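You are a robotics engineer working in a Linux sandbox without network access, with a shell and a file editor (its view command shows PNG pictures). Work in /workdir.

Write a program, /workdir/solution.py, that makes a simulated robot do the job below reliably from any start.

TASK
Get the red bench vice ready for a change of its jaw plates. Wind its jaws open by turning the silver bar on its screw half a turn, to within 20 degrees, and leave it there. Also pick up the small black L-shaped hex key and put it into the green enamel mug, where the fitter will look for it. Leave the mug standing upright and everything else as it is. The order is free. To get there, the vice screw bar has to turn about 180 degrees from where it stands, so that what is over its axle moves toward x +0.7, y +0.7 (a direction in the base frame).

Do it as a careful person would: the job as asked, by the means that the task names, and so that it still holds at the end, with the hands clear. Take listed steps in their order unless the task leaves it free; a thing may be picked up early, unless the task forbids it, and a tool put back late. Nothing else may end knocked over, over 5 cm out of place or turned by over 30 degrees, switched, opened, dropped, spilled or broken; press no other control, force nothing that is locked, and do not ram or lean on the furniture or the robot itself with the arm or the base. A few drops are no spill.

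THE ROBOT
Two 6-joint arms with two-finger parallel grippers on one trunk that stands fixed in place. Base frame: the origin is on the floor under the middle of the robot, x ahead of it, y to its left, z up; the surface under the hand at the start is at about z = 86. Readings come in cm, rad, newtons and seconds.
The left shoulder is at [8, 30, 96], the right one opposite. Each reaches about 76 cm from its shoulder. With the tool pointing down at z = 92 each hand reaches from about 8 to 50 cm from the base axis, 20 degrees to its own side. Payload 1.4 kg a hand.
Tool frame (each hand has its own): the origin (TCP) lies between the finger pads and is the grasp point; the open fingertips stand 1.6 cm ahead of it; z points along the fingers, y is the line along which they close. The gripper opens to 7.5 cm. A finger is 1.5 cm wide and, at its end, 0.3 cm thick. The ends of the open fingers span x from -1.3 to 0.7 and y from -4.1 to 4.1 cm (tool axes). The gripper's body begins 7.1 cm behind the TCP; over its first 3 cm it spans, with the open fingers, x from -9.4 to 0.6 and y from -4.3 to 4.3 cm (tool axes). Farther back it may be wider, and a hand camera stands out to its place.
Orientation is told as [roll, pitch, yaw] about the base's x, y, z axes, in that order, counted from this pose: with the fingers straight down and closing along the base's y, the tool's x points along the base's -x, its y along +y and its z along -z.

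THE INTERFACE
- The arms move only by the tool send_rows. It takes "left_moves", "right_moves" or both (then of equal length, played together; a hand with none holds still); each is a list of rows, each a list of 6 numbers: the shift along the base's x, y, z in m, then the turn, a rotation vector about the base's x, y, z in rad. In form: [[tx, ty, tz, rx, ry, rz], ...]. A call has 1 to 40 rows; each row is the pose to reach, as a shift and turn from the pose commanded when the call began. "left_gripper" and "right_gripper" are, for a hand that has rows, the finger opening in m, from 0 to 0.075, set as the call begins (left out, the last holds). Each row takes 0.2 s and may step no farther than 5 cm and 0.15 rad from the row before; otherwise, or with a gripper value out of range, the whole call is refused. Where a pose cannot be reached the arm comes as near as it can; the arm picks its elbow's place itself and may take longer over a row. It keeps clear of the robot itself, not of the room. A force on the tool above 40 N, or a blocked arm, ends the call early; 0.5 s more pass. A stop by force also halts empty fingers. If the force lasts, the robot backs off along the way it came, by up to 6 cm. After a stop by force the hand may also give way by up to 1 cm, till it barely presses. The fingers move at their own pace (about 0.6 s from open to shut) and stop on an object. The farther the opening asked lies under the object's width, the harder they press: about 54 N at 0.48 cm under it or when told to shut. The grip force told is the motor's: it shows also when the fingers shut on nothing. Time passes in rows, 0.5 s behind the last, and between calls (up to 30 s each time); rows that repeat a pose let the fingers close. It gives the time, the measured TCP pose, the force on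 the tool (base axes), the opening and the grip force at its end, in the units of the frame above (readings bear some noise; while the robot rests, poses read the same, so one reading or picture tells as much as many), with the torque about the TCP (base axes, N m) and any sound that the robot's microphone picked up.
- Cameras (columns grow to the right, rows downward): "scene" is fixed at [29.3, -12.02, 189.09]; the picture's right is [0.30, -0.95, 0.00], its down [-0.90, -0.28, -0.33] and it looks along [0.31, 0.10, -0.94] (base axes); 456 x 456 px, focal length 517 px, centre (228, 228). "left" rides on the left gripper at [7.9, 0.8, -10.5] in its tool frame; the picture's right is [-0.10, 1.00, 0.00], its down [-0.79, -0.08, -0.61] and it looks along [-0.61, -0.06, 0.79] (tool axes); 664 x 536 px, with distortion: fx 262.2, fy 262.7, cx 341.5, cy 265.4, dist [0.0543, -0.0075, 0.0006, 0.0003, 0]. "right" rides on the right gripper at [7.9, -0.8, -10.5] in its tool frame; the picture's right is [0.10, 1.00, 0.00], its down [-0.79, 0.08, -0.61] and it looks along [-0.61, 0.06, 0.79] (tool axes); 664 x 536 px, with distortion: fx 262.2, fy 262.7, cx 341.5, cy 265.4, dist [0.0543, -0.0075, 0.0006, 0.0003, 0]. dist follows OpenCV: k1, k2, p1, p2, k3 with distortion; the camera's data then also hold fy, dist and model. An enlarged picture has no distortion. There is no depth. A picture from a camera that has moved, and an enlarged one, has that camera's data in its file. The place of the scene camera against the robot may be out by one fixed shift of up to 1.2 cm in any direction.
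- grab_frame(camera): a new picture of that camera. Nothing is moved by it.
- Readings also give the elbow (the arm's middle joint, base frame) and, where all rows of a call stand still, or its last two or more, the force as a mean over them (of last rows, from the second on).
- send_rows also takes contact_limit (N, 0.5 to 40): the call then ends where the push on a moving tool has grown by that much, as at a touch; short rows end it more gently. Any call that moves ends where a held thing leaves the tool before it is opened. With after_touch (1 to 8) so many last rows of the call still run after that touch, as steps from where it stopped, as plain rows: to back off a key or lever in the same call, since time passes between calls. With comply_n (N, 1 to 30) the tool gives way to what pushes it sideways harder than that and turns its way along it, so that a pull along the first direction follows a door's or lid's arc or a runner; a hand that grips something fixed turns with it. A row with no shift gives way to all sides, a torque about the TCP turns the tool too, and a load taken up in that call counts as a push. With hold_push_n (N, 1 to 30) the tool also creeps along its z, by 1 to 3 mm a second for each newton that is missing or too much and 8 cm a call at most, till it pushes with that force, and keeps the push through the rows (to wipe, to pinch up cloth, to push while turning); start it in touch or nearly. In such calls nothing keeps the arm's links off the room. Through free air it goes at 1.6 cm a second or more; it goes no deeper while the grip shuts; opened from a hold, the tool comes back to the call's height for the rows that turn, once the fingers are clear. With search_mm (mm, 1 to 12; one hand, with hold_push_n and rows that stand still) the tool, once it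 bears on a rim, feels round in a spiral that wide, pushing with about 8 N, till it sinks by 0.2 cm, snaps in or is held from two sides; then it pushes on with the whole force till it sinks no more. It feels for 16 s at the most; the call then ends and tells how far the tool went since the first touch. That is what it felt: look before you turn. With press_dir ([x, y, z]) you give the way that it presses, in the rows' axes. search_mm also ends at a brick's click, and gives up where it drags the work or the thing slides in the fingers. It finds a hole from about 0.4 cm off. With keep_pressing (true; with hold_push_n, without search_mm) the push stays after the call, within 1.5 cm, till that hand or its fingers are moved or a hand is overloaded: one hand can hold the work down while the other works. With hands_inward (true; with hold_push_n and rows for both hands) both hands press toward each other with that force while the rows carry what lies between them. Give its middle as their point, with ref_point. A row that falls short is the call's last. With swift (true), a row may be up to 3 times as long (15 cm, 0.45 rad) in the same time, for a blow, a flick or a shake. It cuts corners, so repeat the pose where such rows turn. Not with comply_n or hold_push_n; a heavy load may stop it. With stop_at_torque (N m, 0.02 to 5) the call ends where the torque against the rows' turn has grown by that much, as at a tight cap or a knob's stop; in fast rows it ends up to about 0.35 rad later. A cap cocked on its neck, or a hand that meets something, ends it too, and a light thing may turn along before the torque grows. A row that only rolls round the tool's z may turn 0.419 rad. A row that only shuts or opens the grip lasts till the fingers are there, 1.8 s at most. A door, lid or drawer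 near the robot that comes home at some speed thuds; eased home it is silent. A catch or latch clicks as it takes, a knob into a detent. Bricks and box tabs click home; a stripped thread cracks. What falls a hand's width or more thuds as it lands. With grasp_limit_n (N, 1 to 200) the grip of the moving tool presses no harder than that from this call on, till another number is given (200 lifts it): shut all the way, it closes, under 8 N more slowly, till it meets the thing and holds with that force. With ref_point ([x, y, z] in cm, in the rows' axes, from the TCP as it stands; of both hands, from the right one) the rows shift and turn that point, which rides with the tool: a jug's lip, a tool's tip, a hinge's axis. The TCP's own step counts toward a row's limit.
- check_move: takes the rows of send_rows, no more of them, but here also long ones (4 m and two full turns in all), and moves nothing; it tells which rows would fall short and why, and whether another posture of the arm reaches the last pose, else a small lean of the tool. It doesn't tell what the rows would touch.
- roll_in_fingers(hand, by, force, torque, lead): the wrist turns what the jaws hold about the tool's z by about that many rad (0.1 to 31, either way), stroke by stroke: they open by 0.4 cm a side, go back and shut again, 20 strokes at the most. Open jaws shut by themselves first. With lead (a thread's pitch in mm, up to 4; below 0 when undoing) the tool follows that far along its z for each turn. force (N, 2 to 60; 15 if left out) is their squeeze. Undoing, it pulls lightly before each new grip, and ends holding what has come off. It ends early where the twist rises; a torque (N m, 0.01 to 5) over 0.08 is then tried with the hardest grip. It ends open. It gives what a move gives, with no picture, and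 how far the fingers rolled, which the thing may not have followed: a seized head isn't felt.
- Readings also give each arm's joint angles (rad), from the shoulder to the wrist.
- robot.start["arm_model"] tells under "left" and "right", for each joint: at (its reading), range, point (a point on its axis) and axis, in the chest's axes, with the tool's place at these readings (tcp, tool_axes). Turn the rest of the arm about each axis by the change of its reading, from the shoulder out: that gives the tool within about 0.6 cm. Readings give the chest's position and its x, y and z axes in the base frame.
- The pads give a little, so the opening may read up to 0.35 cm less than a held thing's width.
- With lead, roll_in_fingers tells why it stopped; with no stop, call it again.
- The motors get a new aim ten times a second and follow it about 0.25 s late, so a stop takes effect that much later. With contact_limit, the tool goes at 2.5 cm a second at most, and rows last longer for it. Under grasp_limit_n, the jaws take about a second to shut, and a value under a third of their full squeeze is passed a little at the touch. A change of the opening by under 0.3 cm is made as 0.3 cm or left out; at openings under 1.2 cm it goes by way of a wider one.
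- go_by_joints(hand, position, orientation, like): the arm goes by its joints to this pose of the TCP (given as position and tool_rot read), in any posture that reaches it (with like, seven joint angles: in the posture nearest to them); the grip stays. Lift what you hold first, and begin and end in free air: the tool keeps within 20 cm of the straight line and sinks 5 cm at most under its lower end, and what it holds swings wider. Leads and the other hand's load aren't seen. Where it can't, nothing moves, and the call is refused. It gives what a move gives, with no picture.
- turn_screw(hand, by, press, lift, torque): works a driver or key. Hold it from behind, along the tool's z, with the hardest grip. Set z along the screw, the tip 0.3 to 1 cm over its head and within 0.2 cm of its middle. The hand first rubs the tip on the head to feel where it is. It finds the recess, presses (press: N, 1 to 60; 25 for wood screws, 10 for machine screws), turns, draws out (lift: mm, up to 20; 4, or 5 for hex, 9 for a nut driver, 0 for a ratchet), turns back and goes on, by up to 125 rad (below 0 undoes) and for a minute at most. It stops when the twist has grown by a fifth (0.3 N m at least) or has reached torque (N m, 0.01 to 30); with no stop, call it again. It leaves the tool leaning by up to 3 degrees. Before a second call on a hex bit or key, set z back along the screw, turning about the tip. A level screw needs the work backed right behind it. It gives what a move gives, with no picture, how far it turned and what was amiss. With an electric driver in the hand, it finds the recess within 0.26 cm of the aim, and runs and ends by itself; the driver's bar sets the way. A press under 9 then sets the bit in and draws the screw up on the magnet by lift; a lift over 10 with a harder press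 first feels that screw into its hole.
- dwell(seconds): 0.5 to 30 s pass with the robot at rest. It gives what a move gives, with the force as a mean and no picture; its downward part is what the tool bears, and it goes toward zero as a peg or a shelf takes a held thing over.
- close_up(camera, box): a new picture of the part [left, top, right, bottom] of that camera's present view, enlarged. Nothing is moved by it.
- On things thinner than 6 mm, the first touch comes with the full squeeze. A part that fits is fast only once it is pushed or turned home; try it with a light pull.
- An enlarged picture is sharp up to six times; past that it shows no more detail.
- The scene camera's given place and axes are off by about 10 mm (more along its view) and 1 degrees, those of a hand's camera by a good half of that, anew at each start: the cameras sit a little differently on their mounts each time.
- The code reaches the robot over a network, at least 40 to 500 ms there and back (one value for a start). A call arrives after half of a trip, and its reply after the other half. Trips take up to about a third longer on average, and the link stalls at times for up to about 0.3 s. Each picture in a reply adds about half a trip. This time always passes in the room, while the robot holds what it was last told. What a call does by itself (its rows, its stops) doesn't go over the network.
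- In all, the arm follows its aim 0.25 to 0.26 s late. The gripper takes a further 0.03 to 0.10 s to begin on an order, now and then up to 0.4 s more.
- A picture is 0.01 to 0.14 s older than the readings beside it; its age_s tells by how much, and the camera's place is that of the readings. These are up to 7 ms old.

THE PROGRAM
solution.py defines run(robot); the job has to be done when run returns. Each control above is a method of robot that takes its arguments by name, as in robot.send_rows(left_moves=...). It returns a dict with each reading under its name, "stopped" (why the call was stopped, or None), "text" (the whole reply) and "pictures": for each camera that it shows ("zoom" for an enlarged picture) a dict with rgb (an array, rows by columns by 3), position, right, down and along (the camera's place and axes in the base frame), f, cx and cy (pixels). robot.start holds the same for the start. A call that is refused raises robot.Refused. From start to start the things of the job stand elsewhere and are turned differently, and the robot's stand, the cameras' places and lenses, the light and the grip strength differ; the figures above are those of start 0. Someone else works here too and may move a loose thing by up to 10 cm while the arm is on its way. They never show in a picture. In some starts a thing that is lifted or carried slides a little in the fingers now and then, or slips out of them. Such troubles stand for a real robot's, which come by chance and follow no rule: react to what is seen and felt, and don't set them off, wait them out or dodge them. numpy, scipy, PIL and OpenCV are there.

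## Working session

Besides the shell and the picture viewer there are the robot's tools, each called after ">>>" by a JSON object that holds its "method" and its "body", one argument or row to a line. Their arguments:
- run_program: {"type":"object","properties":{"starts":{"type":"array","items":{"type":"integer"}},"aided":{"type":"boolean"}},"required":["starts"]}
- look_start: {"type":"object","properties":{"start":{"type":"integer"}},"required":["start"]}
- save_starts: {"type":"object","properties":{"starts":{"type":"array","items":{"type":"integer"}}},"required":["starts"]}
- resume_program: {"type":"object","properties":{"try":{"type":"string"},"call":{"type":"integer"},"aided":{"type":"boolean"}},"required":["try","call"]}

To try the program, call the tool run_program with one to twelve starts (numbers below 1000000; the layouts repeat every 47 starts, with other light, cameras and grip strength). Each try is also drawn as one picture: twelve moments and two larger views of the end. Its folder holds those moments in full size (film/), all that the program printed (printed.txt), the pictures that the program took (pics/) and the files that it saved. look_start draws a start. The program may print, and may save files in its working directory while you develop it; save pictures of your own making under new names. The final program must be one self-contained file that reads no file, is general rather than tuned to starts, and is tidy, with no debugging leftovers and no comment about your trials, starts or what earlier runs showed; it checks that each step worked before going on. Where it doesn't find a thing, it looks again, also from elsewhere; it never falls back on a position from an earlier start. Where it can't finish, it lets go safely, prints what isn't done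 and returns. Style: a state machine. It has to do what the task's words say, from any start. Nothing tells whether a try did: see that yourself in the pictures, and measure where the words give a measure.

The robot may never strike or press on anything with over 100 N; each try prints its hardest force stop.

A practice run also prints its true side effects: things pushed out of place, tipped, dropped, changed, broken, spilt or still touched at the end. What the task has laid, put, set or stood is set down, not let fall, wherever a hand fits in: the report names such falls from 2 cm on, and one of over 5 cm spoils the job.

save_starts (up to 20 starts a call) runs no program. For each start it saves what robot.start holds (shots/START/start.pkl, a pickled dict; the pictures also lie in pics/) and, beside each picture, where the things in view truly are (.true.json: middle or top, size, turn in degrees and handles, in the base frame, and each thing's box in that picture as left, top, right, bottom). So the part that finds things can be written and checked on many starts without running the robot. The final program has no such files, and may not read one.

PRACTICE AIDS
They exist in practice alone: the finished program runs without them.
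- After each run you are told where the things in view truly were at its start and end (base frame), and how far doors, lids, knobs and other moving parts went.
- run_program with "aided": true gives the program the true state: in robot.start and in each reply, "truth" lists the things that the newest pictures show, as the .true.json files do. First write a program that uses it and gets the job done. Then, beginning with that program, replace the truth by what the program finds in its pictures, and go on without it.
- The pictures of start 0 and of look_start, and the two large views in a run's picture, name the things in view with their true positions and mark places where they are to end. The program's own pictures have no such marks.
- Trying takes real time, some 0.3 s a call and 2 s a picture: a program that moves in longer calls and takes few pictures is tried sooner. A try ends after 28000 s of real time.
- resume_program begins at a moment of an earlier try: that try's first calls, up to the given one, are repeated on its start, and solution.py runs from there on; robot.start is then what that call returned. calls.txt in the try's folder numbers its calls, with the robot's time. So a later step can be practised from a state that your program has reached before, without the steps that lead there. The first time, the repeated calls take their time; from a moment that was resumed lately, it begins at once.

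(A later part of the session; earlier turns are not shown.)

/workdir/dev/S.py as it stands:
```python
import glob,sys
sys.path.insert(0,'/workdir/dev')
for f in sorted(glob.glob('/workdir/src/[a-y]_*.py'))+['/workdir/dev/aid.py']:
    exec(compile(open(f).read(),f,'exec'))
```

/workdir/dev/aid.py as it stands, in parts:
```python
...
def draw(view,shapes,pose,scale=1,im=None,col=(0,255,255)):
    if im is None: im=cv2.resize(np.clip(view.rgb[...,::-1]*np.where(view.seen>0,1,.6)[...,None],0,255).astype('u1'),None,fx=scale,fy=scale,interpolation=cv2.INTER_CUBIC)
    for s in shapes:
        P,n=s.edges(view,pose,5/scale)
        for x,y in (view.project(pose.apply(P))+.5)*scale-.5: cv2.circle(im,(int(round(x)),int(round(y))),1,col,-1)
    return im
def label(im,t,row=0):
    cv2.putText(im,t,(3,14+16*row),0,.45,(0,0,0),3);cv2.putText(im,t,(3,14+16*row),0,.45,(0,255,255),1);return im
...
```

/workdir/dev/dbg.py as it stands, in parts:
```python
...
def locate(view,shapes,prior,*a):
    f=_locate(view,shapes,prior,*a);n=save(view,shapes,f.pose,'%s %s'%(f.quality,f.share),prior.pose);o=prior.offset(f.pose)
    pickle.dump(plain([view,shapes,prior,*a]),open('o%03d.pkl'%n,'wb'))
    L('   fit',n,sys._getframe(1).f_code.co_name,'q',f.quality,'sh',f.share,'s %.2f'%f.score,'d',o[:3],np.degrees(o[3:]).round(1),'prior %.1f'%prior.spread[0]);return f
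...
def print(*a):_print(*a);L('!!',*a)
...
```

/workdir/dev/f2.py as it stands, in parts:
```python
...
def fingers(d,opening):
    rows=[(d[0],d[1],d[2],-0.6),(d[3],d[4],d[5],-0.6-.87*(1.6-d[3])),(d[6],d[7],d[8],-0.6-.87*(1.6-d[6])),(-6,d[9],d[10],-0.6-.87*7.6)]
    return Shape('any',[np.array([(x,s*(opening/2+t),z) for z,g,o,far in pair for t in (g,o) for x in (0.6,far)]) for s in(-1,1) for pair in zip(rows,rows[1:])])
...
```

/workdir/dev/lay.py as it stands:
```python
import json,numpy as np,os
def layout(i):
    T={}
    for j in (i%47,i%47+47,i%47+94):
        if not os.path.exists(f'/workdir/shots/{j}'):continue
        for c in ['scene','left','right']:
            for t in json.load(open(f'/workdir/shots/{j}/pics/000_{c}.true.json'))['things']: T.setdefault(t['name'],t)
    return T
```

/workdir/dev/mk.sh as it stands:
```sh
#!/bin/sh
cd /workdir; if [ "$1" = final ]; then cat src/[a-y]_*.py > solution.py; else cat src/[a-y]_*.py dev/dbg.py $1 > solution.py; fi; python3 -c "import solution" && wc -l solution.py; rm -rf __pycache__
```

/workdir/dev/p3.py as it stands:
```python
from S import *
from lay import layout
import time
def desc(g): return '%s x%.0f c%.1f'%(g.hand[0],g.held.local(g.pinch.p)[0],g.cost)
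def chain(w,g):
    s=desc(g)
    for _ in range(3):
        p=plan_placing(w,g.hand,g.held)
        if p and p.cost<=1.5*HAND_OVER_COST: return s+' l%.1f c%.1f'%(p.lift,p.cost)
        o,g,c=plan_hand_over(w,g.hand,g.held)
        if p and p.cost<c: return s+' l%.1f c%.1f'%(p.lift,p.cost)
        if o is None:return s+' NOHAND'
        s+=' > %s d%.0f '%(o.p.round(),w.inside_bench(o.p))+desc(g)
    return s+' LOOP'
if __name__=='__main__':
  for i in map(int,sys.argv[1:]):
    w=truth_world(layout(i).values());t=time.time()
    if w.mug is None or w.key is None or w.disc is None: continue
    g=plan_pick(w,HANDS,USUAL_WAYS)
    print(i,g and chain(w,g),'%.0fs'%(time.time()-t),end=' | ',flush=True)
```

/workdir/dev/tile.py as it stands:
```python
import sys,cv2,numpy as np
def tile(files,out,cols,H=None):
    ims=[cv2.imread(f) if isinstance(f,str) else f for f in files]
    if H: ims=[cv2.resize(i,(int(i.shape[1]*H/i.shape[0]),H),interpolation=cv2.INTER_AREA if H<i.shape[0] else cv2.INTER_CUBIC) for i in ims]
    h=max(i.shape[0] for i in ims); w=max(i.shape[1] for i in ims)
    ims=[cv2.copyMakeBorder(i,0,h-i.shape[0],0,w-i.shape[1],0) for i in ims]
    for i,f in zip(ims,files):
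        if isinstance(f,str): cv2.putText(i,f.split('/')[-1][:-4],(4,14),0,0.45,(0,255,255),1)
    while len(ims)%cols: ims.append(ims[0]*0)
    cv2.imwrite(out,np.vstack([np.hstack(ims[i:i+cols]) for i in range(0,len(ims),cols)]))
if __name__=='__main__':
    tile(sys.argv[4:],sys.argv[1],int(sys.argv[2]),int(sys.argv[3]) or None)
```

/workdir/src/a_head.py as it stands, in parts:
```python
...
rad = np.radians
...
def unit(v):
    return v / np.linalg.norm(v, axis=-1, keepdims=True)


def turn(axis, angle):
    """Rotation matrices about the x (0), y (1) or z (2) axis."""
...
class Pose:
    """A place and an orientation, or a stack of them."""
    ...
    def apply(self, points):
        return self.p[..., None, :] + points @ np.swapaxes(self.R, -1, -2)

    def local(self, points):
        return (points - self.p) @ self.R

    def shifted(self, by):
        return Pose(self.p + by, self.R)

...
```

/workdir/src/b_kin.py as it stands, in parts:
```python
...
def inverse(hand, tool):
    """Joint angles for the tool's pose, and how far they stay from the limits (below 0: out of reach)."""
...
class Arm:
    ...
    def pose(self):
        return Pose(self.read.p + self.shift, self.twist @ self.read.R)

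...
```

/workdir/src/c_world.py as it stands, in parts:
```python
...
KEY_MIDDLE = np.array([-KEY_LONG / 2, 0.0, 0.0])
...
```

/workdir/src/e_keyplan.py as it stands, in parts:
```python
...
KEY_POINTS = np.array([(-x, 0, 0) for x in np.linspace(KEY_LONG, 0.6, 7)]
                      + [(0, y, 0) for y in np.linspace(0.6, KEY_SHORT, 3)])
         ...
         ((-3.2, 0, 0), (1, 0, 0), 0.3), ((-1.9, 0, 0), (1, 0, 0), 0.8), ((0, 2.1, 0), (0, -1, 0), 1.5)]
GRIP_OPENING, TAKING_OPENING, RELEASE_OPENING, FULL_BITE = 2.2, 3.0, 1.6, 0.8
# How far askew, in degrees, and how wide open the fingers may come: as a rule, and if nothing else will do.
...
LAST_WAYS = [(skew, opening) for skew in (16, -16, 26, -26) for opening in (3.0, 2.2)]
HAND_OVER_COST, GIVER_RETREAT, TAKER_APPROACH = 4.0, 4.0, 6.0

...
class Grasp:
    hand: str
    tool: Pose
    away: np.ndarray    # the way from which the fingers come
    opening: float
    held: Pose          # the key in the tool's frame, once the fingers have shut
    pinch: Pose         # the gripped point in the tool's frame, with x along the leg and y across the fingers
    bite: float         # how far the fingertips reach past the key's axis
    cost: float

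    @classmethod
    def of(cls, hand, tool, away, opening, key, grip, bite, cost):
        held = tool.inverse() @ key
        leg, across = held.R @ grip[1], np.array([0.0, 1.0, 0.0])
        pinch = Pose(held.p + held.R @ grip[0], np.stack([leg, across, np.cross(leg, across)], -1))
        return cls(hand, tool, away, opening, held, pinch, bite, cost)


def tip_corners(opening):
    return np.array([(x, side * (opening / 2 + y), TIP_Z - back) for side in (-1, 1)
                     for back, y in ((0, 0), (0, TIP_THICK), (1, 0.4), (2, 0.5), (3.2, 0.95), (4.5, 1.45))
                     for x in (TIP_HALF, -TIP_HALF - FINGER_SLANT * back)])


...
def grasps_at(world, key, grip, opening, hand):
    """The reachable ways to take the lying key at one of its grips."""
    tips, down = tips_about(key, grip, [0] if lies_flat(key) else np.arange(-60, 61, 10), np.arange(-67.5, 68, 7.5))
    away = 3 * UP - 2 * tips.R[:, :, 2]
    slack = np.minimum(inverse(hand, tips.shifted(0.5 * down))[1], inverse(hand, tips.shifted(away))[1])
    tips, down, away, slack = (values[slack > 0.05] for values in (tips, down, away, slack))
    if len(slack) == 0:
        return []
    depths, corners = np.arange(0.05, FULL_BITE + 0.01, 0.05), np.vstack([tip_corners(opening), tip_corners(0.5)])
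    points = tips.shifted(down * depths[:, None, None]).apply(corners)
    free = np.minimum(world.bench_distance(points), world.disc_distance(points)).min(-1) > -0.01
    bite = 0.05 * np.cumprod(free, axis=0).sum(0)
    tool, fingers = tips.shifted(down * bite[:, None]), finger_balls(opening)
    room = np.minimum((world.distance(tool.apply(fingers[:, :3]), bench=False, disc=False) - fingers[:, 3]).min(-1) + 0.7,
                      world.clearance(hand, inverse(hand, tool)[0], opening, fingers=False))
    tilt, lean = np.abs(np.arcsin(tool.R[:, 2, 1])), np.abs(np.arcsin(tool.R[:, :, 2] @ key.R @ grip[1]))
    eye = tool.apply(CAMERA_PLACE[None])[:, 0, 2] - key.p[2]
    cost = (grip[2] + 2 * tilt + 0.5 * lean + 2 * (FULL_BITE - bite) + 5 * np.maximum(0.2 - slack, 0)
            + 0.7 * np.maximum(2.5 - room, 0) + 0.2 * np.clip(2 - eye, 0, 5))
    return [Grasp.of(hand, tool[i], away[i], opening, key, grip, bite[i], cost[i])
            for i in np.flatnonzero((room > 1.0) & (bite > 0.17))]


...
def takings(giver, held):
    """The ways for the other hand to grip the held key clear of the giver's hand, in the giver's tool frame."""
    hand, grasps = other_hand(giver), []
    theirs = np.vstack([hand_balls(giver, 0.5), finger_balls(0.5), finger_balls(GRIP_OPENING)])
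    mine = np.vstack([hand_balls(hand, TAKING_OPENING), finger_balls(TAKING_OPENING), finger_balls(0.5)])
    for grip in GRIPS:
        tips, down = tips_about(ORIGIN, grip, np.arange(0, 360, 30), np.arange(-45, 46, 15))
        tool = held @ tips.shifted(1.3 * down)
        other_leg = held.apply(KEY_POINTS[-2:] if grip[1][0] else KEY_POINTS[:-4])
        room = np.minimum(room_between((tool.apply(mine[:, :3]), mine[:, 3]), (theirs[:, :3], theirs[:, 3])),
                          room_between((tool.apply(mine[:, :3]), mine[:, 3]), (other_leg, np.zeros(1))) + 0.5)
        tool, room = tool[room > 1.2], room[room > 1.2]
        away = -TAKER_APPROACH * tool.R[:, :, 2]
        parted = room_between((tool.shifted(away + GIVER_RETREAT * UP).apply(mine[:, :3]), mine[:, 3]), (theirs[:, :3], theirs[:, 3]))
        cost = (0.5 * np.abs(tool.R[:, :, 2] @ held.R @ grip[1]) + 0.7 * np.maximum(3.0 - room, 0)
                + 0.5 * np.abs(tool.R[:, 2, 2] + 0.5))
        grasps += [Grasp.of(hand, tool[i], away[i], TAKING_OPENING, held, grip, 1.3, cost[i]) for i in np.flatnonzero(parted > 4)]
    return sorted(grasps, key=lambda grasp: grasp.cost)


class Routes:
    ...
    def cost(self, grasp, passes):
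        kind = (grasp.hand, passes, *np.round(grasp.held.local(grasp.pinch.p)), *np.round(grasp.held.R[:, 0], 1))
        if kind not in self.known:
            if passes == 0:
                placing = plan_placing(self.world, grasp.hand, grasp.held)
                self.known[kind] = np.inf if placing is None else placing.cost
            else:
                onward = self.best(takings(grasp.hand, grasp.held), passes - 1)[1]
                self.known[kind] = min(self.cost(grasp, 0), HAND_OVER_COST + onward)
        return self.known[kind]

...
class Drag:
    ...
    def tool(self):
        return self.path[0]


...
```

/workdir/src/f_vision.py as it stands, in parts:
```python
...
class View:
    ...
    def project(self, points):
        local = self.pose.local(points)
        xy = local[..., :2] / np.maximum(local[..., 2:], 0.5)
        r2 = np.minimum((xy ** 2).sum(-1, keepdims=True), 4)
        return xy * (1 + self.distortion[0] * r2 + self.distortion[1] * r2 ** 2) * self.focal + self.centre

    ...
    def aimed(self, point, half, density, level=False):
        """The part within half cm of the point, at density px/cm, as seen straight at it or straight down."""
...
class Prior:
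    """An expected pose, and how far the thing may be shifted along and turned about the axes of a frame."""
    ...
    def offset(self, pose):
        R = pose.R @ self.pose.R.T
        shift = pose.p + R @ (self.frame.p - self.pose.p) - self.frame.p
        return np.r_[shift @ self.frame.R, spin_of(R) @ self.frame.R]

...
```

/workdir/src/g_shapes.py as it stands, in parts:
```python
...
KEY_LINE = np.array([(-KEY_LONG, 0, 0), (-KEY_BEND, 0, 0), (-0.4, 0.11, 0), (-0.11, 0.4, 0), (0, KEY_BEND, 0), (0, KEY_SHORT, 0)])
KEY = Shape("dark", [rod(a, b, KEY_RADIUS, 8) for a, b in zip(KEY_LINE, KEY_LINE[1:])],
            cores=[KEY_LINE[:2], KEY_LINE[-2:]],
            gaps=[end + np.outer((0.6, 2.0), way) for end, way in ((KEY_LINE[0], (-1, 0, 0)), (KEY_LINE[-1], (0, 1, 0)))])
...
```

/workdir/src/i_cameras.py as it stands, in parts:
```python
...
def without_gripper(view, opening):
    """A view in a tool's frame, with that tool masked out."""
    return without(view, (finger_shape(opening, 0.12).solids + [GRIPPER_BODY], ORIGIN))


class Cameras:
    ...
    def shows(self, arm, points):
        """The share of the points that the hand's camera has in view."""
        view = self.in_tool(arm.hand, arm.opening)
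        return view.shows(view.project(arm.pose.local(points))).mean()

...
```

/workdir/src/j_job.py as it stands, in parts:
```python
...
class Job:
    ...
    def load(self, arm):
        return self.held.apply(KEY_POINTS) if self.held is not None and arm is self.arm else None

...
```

View /tmp/t.png

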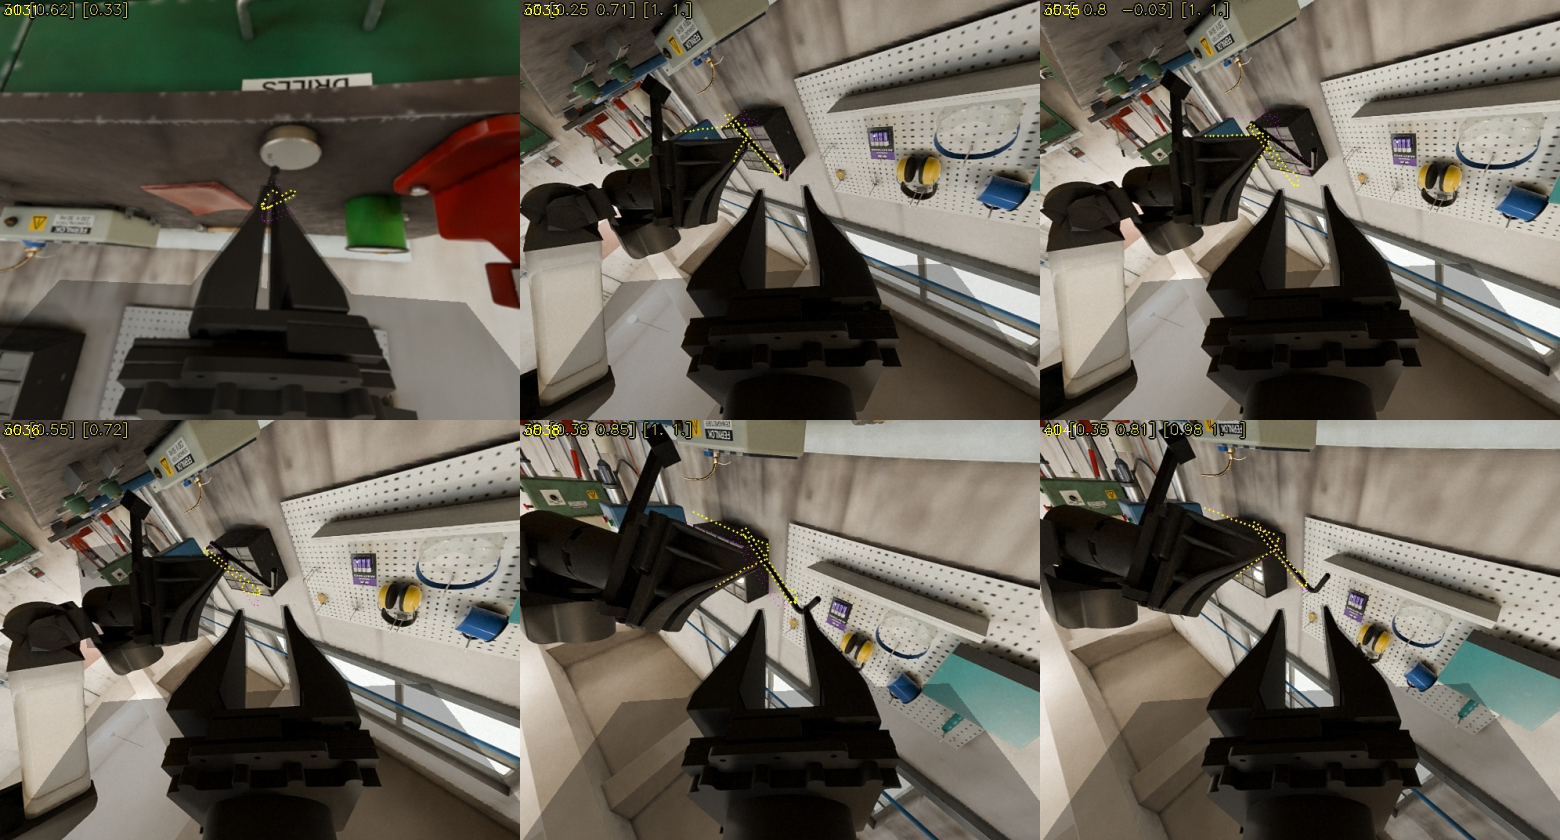

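```bash
cd /workdir/runs/024_start6; grep -A16 "^SURVEY t140" log.txt | cut -c1-90; python3 ../../dev/tile.py /tmp/t.png 3 400 o013.jpg o026.jpg o030.jpg
```

```text
SURVEY t140 call 40
   inmug 12 0.37 [79.81  7.1  86.  ]
   findkey 13 5 0.55 [65.1  -8.65 87.67] yaw -10
   findkey 14 15 0.57 [65.11 -8.63 87.67] yaw -10
   findkey 15 2 0.56 [65.1  -8.65 87.67] yaw -11
   findkey 16 14 0.45 [ 71.36 -16.39  86.27] yaw -167
   findkey 17 2 0.34 [ 71.38 -16.39  86.27] yaw -168
   findkey 18 14 0.21 [73.52 37.09 86.27] yaw -0
   findkey 19 14 0.48 [ 71.36 -16.38  86.27] yaw -168
   findkey 20 2 0.21 [ 80.9  -14.28  86.27] yaw 13
   findkey 21 14 0.47 [104.7   -5.04  86.27] yaw 101
   findkey 22 2 0.50 [104.74  -5.08  86.27] yaw 101
   findkey 23 14 0.32 [82.15 34.34 86.27] yaw 180
   findkey 24 14 0.39 [108.02 -21.    86.27] yaw 102
   findkey 25 2 0.43 [110.32 -32.96  86.27] yaw -80
APPROACH_KEY t144 call 58
   fit 26 sight q [0.43 0.63] sh [1. 1.] s 0.51 d [-0.17  0.08 -0.16] [ 0.3 -0.7  0.5] pri
```

View /tmp/t.png

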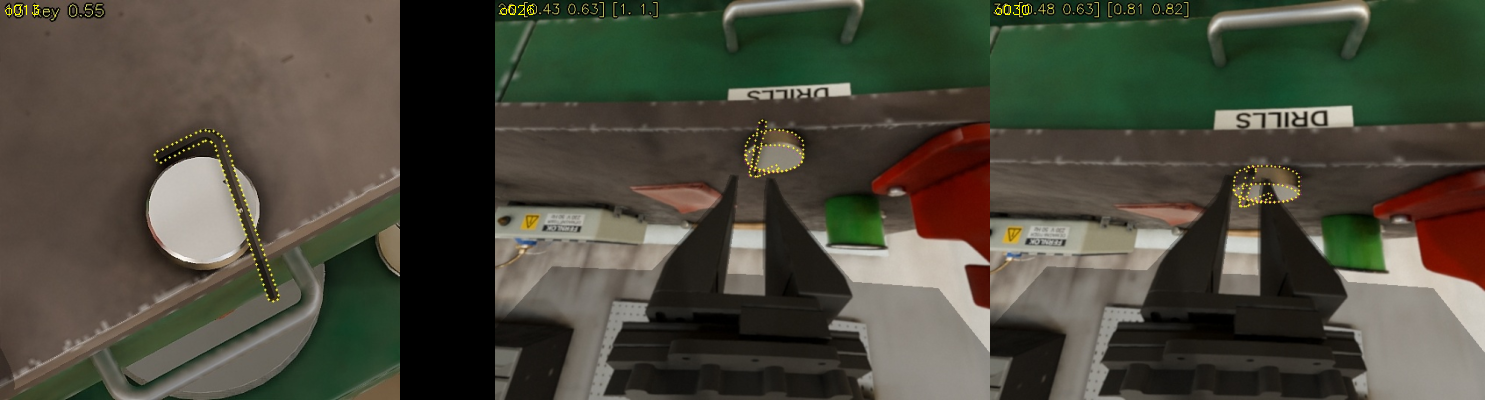

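```bash
cd /workdir && python3 - <<'E'
def rep(a,b):
    global s
    assert s.count(a)==1,(a,s.count(a))
    s=s.replace(a,b)
p='src/e_keyplan.py';s=open(p).read()
a=s.index("    pinch: Pose ");b=s.index("def tip_corners")
s=s[:a]+'''    bite: float         # how far the fingertips reach past the key's axis
    cost: float


def pinch_of(held):
    """The gripped point of the held key in the tool's frame, with x along that leg and y across the fingers."""
    x, y, _ = held.local(np.array([0.0, 0.0, 0.6]))
    point, leg = ((x, 0, 0), held.R[:, 0]) if abs(held.R[1, 0]) < 0.2 and abs(y) < -x else ((0, y, 0), held.R[:, 1])
    return Pose(held.p + held.R @ point, np.stack([leg, (0, 1, 0), np.cross(leg, (0, 1, 0))], -1))


'''+s[b:]
rep("Grasp.of(hand, tool[i], away[i], opening, key, grip, bite[i], cost[i])","Grasp(hand, tool[i], away[i], opening, tool[i].inverse() @ key, bite[i], cost[i])")
rep('''        grasps += [Grasp.of(hand, tool[i], away[i], TAKING_OPENING, held, grip, 1.3, cost[i]) for i in np.flatnonzero(parted > 4)]''',
'''        grasps += [Grasp(hand, tool[i], away[i], TAKING_OPENING, tool[i].inverse() @ held, TAKING_BITE, cost[i])
                   for i in np.flatnonzero(parted > 4)]''')
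rep("tips.shifted(1.3 * down)","tips.shifted(TAKING_BITE * down)")
rep("GRIP_OPENING, TAKING_OPENING, RELEASE_OPENING, FULL_BITE = 2.2, 3.0, 1.6, 0.8","GRIP_OPENING, RELEASE_OPENING, FULL_BITE = 2.2, 1.6, 0.8")
rep("HAND_OVER_COST, GIVER_RETREAT, TAKER_APPROACH = 4.0, 4.0, 6.0","HAND_OVER_COST, GIVER_RETREAT, TAKER_APPROACH, TAKING_OPENING, TAKING_BITE = 4.0, 4.0, 6.0, 3.0, 1.6")
rep("*np.round(grasp.held.local(grasp.pinch.p))","*np.round(grasp.held.local(pinch_of(grasp.held).p))")
open(p,'w').write(s)
for p in('dev/dbg.py','dev/p3.py'):
    s=open(p).read().replace("g.pinch","pinch_of(g.held)");open(p,'w').write(s)
E
cd dev; cat > h2.py <<'E'
from S import *
import re,time
def hyps(view,held):
    pinch=pinch_of(held);out=[]
    for roll in rad([0,50,-50,100,-100,155,-155]):
        start=pinch@Pose(np.zeros(3),turn(0,roll))@pinch.inverse()@held
        f=locate(view,[KEY],Prior(start,pinch,np.r_[.6,.08,.3,rad([16,18,2])]),start.apply(KEY_POINTS).mean(0),8,8,.4,250)
        pts=view.project(f.pose.apply(np.vstack([np.linspace(KEY_LINE[0],KEY_LINE[1],17),np.linspace(KEY_LINE[-2],KEY_LINE[-1],6)])))
        ln=np.linalg.norm(np.diff(pts,axis=0),axis=1);sh=view.shows(pts);ln=(ln*sh[1:]*sh[:-1]).sum()*np.linalg.norm(pinch.p-view.pose.p)/view.focal[0]
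        out.append((roll,f,ln))
    return out
if __name__=='__main__':
  R=[]
  for d in sorted(sum((glob.glob('/workdir/runs/%s'%a) for a in sys.argv[2:]),[])):
    for n in re.findall(r'fit (\d+) measure_hold',open(d+'/log.txt').read()):
        view,shapes,prior,*a=load(d+'/o%03d.pkl'%int(n));t=time.time()
        H=hyps(view,prior.pose);R.append((d,n,[(r,f.pose.p,f.pose.R,f.quality[0],f.share[0],f.score,l) for r,f,l in H]))
        print(d[-10:],n,' '.join('%.2f/%.1f'%(f.quality[0],l) for r,f,l in H),'%.0fs'%(time.time()-t),flush=True)
  pickle.dump(R,open(sys.argv[1],'wb'))
E
(python3 h2.py /tmp/h_a.pkl '024_start6' '024_start5' '024_start26' > /tmp/a.txt 2>&1 & python3 h2.py /tmp/h_b.pkl '023_start6' '023_start36' '024_start36' '023_start5' > /tmp/b.txt 2>&1; wait); cat /tmp/a.txt /tmp/b.txt
```

```text
24_start26 18 0.53/0.8 0.39/1.0 0.30/1.7 0.47/0.2 0.19/1.0 0.32/1.4 0.52/1.8 2s
24_start26 19 0.73/0.8 0.50/1.0 0.35/1.4 0.47/0.1 0.31/0.3 0.23/0.9 0.15/1.3 3s
24_start26 21 0.63/8.3 0.50/8.7 0.71/11.1 0.42/10.7 0.51/10.7 0.30/10.3 0.33/9.5 2s
24_start26 25 0.74/4.0 0.22/5.7 0.37/3.6 0.26/0.2 0.20/4.1 0.37/0.2 0.49/5.3 2s
24_start26 27 0.75/4.0 0.16/5.3 0.13/6.4 0.29/4.3 0.34/7.0 0.27/0.4 0.31/6.9 2s
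24_start26 29 0.77/4.0 0.26/5.2 0.13/5.9 0.34/3.3 0.35/6.7 0.41/0.0 0.28/4.2 2s
024_start5 10 0.80/1.6 0.31/2.3 0.79/1.7 0.43/0.1 0.28/2.4 0.29/0.2 0.28/2.3 2s
024_start5 11 0.72/1.6 0.37/0.6 0.63/1.6 0.54/0.1 0.25/1.3 0.40/1.3 0.66/1.6 2s
024_start5 13 0.76/12.2 0.75/12.0 0.73/11.3 0.69/9.4 0.36/10.2 0.31/11.8 0.34/11.7 2s
024_start5 17 0.73/9.4 0.58/14.2 0.66/6.7 0.30/8.6 0.46/2.6 0.10/14.0 0.15/7.1 2s
024_start5 19 0.78/9.8 0.84/13.9 0.54/6.7 0.58/6.6 0.20/3.6 0.18/14.2 0.17/7.2 2s
024_start5 21 0.87/13.5 0.84/13.7 0.84/10.8 0.45/1.8 0.73/2.2 0.22/11.8 0.15/6.4 2s
024_start5 22 0.88/13.4 0.86/13.9 0.76/10.6 0.30/6.5 0.66/1.7 0.19/12.4 0.17/5.8 2s
024_start6 31 0.62/0.6 0.63/0.9 0.63/1.0 0.52/0.7 0.52/2.1 0.52/0.8 0.52/1.4 2s
024_start6 32 0.75/0.6 0.51/1.7 0.68/1.0 0.57/0.7 0.42/1.2 0.54/0.7 0.35/1.4 2s
024_start6 34 0.40/1.3 0.48/1.3 0.57/1.0 0.53/1.2 0.41/0.9 0.47/1.3 0.26/1.0 2s
024_start6 36 0.57/6.7 0.32/6.8 0.46/8.7 0.24/8.5 0.46/10.2 0.15/8.7 0.49/7.5 3s
024_start6 40 0.11/1.3 0.53/0.2 0.40/1.8 0.53/0.0 0.30/1.4 0.32/0.7 0.35/2.6 2s
024_start6 42 0.18/1.4 0.38/0.3 0.33/0.6 0.52/0.0 0.60/1.7 0.47/1.3 0.39/1.8 2s
23_start36 19 0.72/3.6 0.61/2.1 0.76/2.7 0.66/0.7 0.24/3.4 0.46/4.8 0.63/5.2 3s
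23_start36 21 0.70/3.6 0.35/4.1 0.30/2.4 0.50/0.1 0.36/2.2 0.25/2.5 0.32/3.6 2s
23_start36 23 0.77/3.6 0.34/2.3 0.57/2.2 0.43/0.0 0.49/3.7 0.39/2.2 0.47/3.6 2s
023_start5 10 0.78/1.1 0.47/2.3 0.34/0.4 0.22/0.4 0.26/2.5 0.23/1.1 0.29/3.0 2s
023_start5 11 0.77/1.1 0.75/1.0 0.54/0.3 0.35/0.0 0.20/3.0 0.26/1.2 0.08/1.8 2s
023_start5 17 0.75/8.9 0.73/9.6 0.77/7.3 0.75/9.6 0.76/7.2 0.75/6.7 0.76/8.2 2s
023_start5 18 0.78/8.3 0.73/7.5 0.78/7.5 0.71/7.6 0.77/7.6 0.77/9.5 0.79/8.3 2s
023_start5 19 0.79/8.2 0.75/8.1 0.77/8.3 0.72/7.8 0.72/7.6 0.79/7.8 0.79/7.0 2s
023_start6 12 0.81/4.9 0.53/5.0 0.73/5.4 0.65/3.5 0.40/6.3 0.60/5.3 0.62/5.0 2s
023_start6 50 0.75/1.8 0.41/1.6 0.47/0.1 0.06/2.1 0.48/0.1 0.32/3.2 0.38/3.4 2s
023_start6 51 0.80/2.8 0.52/2.7 0.53/0.1 0.22/2.2 0.50/0.1 0.18/2.2 0.17/1.7 2s
023_start6 56 0.68/0.2 0.57/0.3 0.66/0.0 0.59/0.2 0.61/0.4 0.60/0.2 0.44/0.6 2s
023_start6 57 0.61/0.2 0.49/0.7 0.55/0.0 0.49/0.2 0.62/0.6 0.62/0.2 0.44/0.6 2s
023_start6 62 0.52/0.3 0.49/1.1 0.63/1.0 0.52/0.3 0.56/0.8 0.52/0.6 0.41/0.5 3s
023_start6 67 0.51/0.3 0.49/0.0 0.53/0.0 0.52/0.3 0.50/0.0 0.46/0.5 0.50/1.0 2s
023_start6 72 0.79/2.2 0.19/4.3 0.81/2.1 0.37/1.2 0.14/4.2 0.54/2.2 0.29/1.2 3s
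023_start6 77 0.70/7.8 0.44/8.6 0.70/7.8 0.24/7.5 0.30/9.9 0.66/8.0 0.32/9.0 2s
24_start36 12 0.81/3.5 0.61/4.0 0.57/2.4 0.58/0.4 0.22/3.1 0.31/2.9 0.51/3.9 2s
24_start36 14 0.81/3.9 0.76/3.7 0.63/3.7 0.46/0.1 0.28/2.6 0.39/2.4 0.29/2.2 2s
24_start36 16 0.80/3.8 0.75/3.9 0.66/2.7 0.59/0.4 0.23/4.1 0.26/2.3 0.23/2.2 2s
24_start36 17 0.77/2.7 0.72/4.3 0.49/3.7 0.54/0.0 0.40/3.0 0.20/2.2 0.25/2.2 2s
```

```bash
cd /workdir/dev; cat > h3.py <<'E'
from S import *
from h2 import hyps
import re
ims=[]
for d,ns in (('024_start6',[33,35,38,41,43]),('024_start5',[12]),('024_start26',[20]),('023_start6',[52,58,73]),('023_start5',[12])):
    for n in ns:
        view,shapes,prior,*a=load('/workdir/runs/%s/o%03d.pkl'%(d,n))
        c=shapes[1].cores;x=unit(c[0][1]-c[0][0]);y=unit(c[1][1]-c[1][0]);held=Pose(c[1][0]-.8*y,np.stack([x,y,np.cross(x,y)],-1))
        prior.spread=np.r_[1,1,1,rad([3.5]*3)]
        f=locate(view,shapes[:1],prior,a[0],a[1],a[2],3.2)
        v=without_gripper(replace(view,pose=f.pose.inverse()@view.pose),.42)
        H=hyps(v,held);o=prior.offset(f.pose)
        print(d,n,'%.2f'%f.quality[0],o[:3].round(1),np.degrees(o[3:]).round(),' '.join('%.2f/%.1f'%(g.quality[0],l) for r,g,l in H))
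        b=max(H,key=lambda h:(h[1].quality[0]-.45)*h[2])[1]
        z=view.aimed(f.pose.apply(held.apply(KEY_MIDDLE[None])*.5)[0],10,16)
        ims.append(label(draw(z,[KEY],f.pose@b.pose,im=draw(z,shapes[:1],f.pose),col=(0,255,0)),'%s %d'%(d,n)))
ims+=[ims[0]*0]*(-len(ims)%6)
cv2.imwrite('/tmp/t.png',np.vstack([np.hstack(ims[i:i+6]) for i in range(0,len(ims),6)]))
E
python3 h3.py
```

```text
024_start6 33 0.79 [-1.2 -0.7  0.6] [-2. -1. -3.] 0.51/6.2 0.25/9.1 0.36/8.2 0.21/8.5 0.28/8.9 0.17/8.0 0.25/6.9
024_start6 35 0.83 [-1.3 -0.6  0.7] [-2. -1. -2.] 0.55/6.8 0.15/8.1 0.47/9.5 0.23/8.5 0.46/9.1 0.15/7.8 0.54/6.9
024_start6 38 0.73 [-0.3 -0.3  0.2] [ 1. -1. -1.] 0.22/5.3 0.24/10.0 0.16/11.1 0.24/10.3 0.15/8.3 0.23/6.8 0.18/5.2
024_start6 41 0.72 [-0.8 -0.6  0.6] [-2.  1. -4.] 0.22/6.3 0.25/6.8 0.08/9.3 0.08/11.0 0.16/12.1 0.18/7.5 0.16/6.1
024_start6 43 0.71 [-1.  -0.8  0.9] [ 2. -3. -3.] 0.19/7.4 0.26/8.6 0.07/8.0 0.06/10.5 0.18/8.9 0.11/7.9 0.22/8.0
024_start5 12 0.80 [ 0.9 -0.   0.5] [-0.  1.  0.] 0.81/10.8 0.78/10.4 0.75/10.4 0.41/9.1 0.61/8.0 0.36/12.4 0.36/12.2
024_start26 20 0.74 [ 0.3  0.2 -0.2] [-2.  2.  1.] 0.72/8.6 0.51/10.6 0.71/11.0 0.39/11.4 0.51/10.8 0.20/10.5 0.48/9.4
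023_start6 52 0.89 [ 0.4 -0.7  0.5] [ 4.  2. -0.] 0.78/2.2 0.77/2.1 0.54/0.1 0.27/1.8 0.54/0.6 0.22/2.9 0.34/1.1
023_start6 58 0.62 [-0.6 -0.1 -0.8] [ 3. -1. -2.] 0.66/7.3 0.29/8.8 0.29/9.5 0.32/9.2 0.26/8.3 0.57/6.6 0.60/7.4
023_start6 73 0.67 [ 1.1 -1.2  0.4] [-0. -1.  6.] 0.79/4.0 0.73/4.4 0.72/4.7 0.80/3.8 0.51/6.9 0.79/3.8 0.68/5.2
023_start5 12 0.75 [ 0.3 -0.2  0.1] [-0.  1.  1.] 0.24/8.0 0.25/8.9 0.13/9.7 0.23/9.5 0.07/10.5 0.21/8.9 0.14/9.7
```

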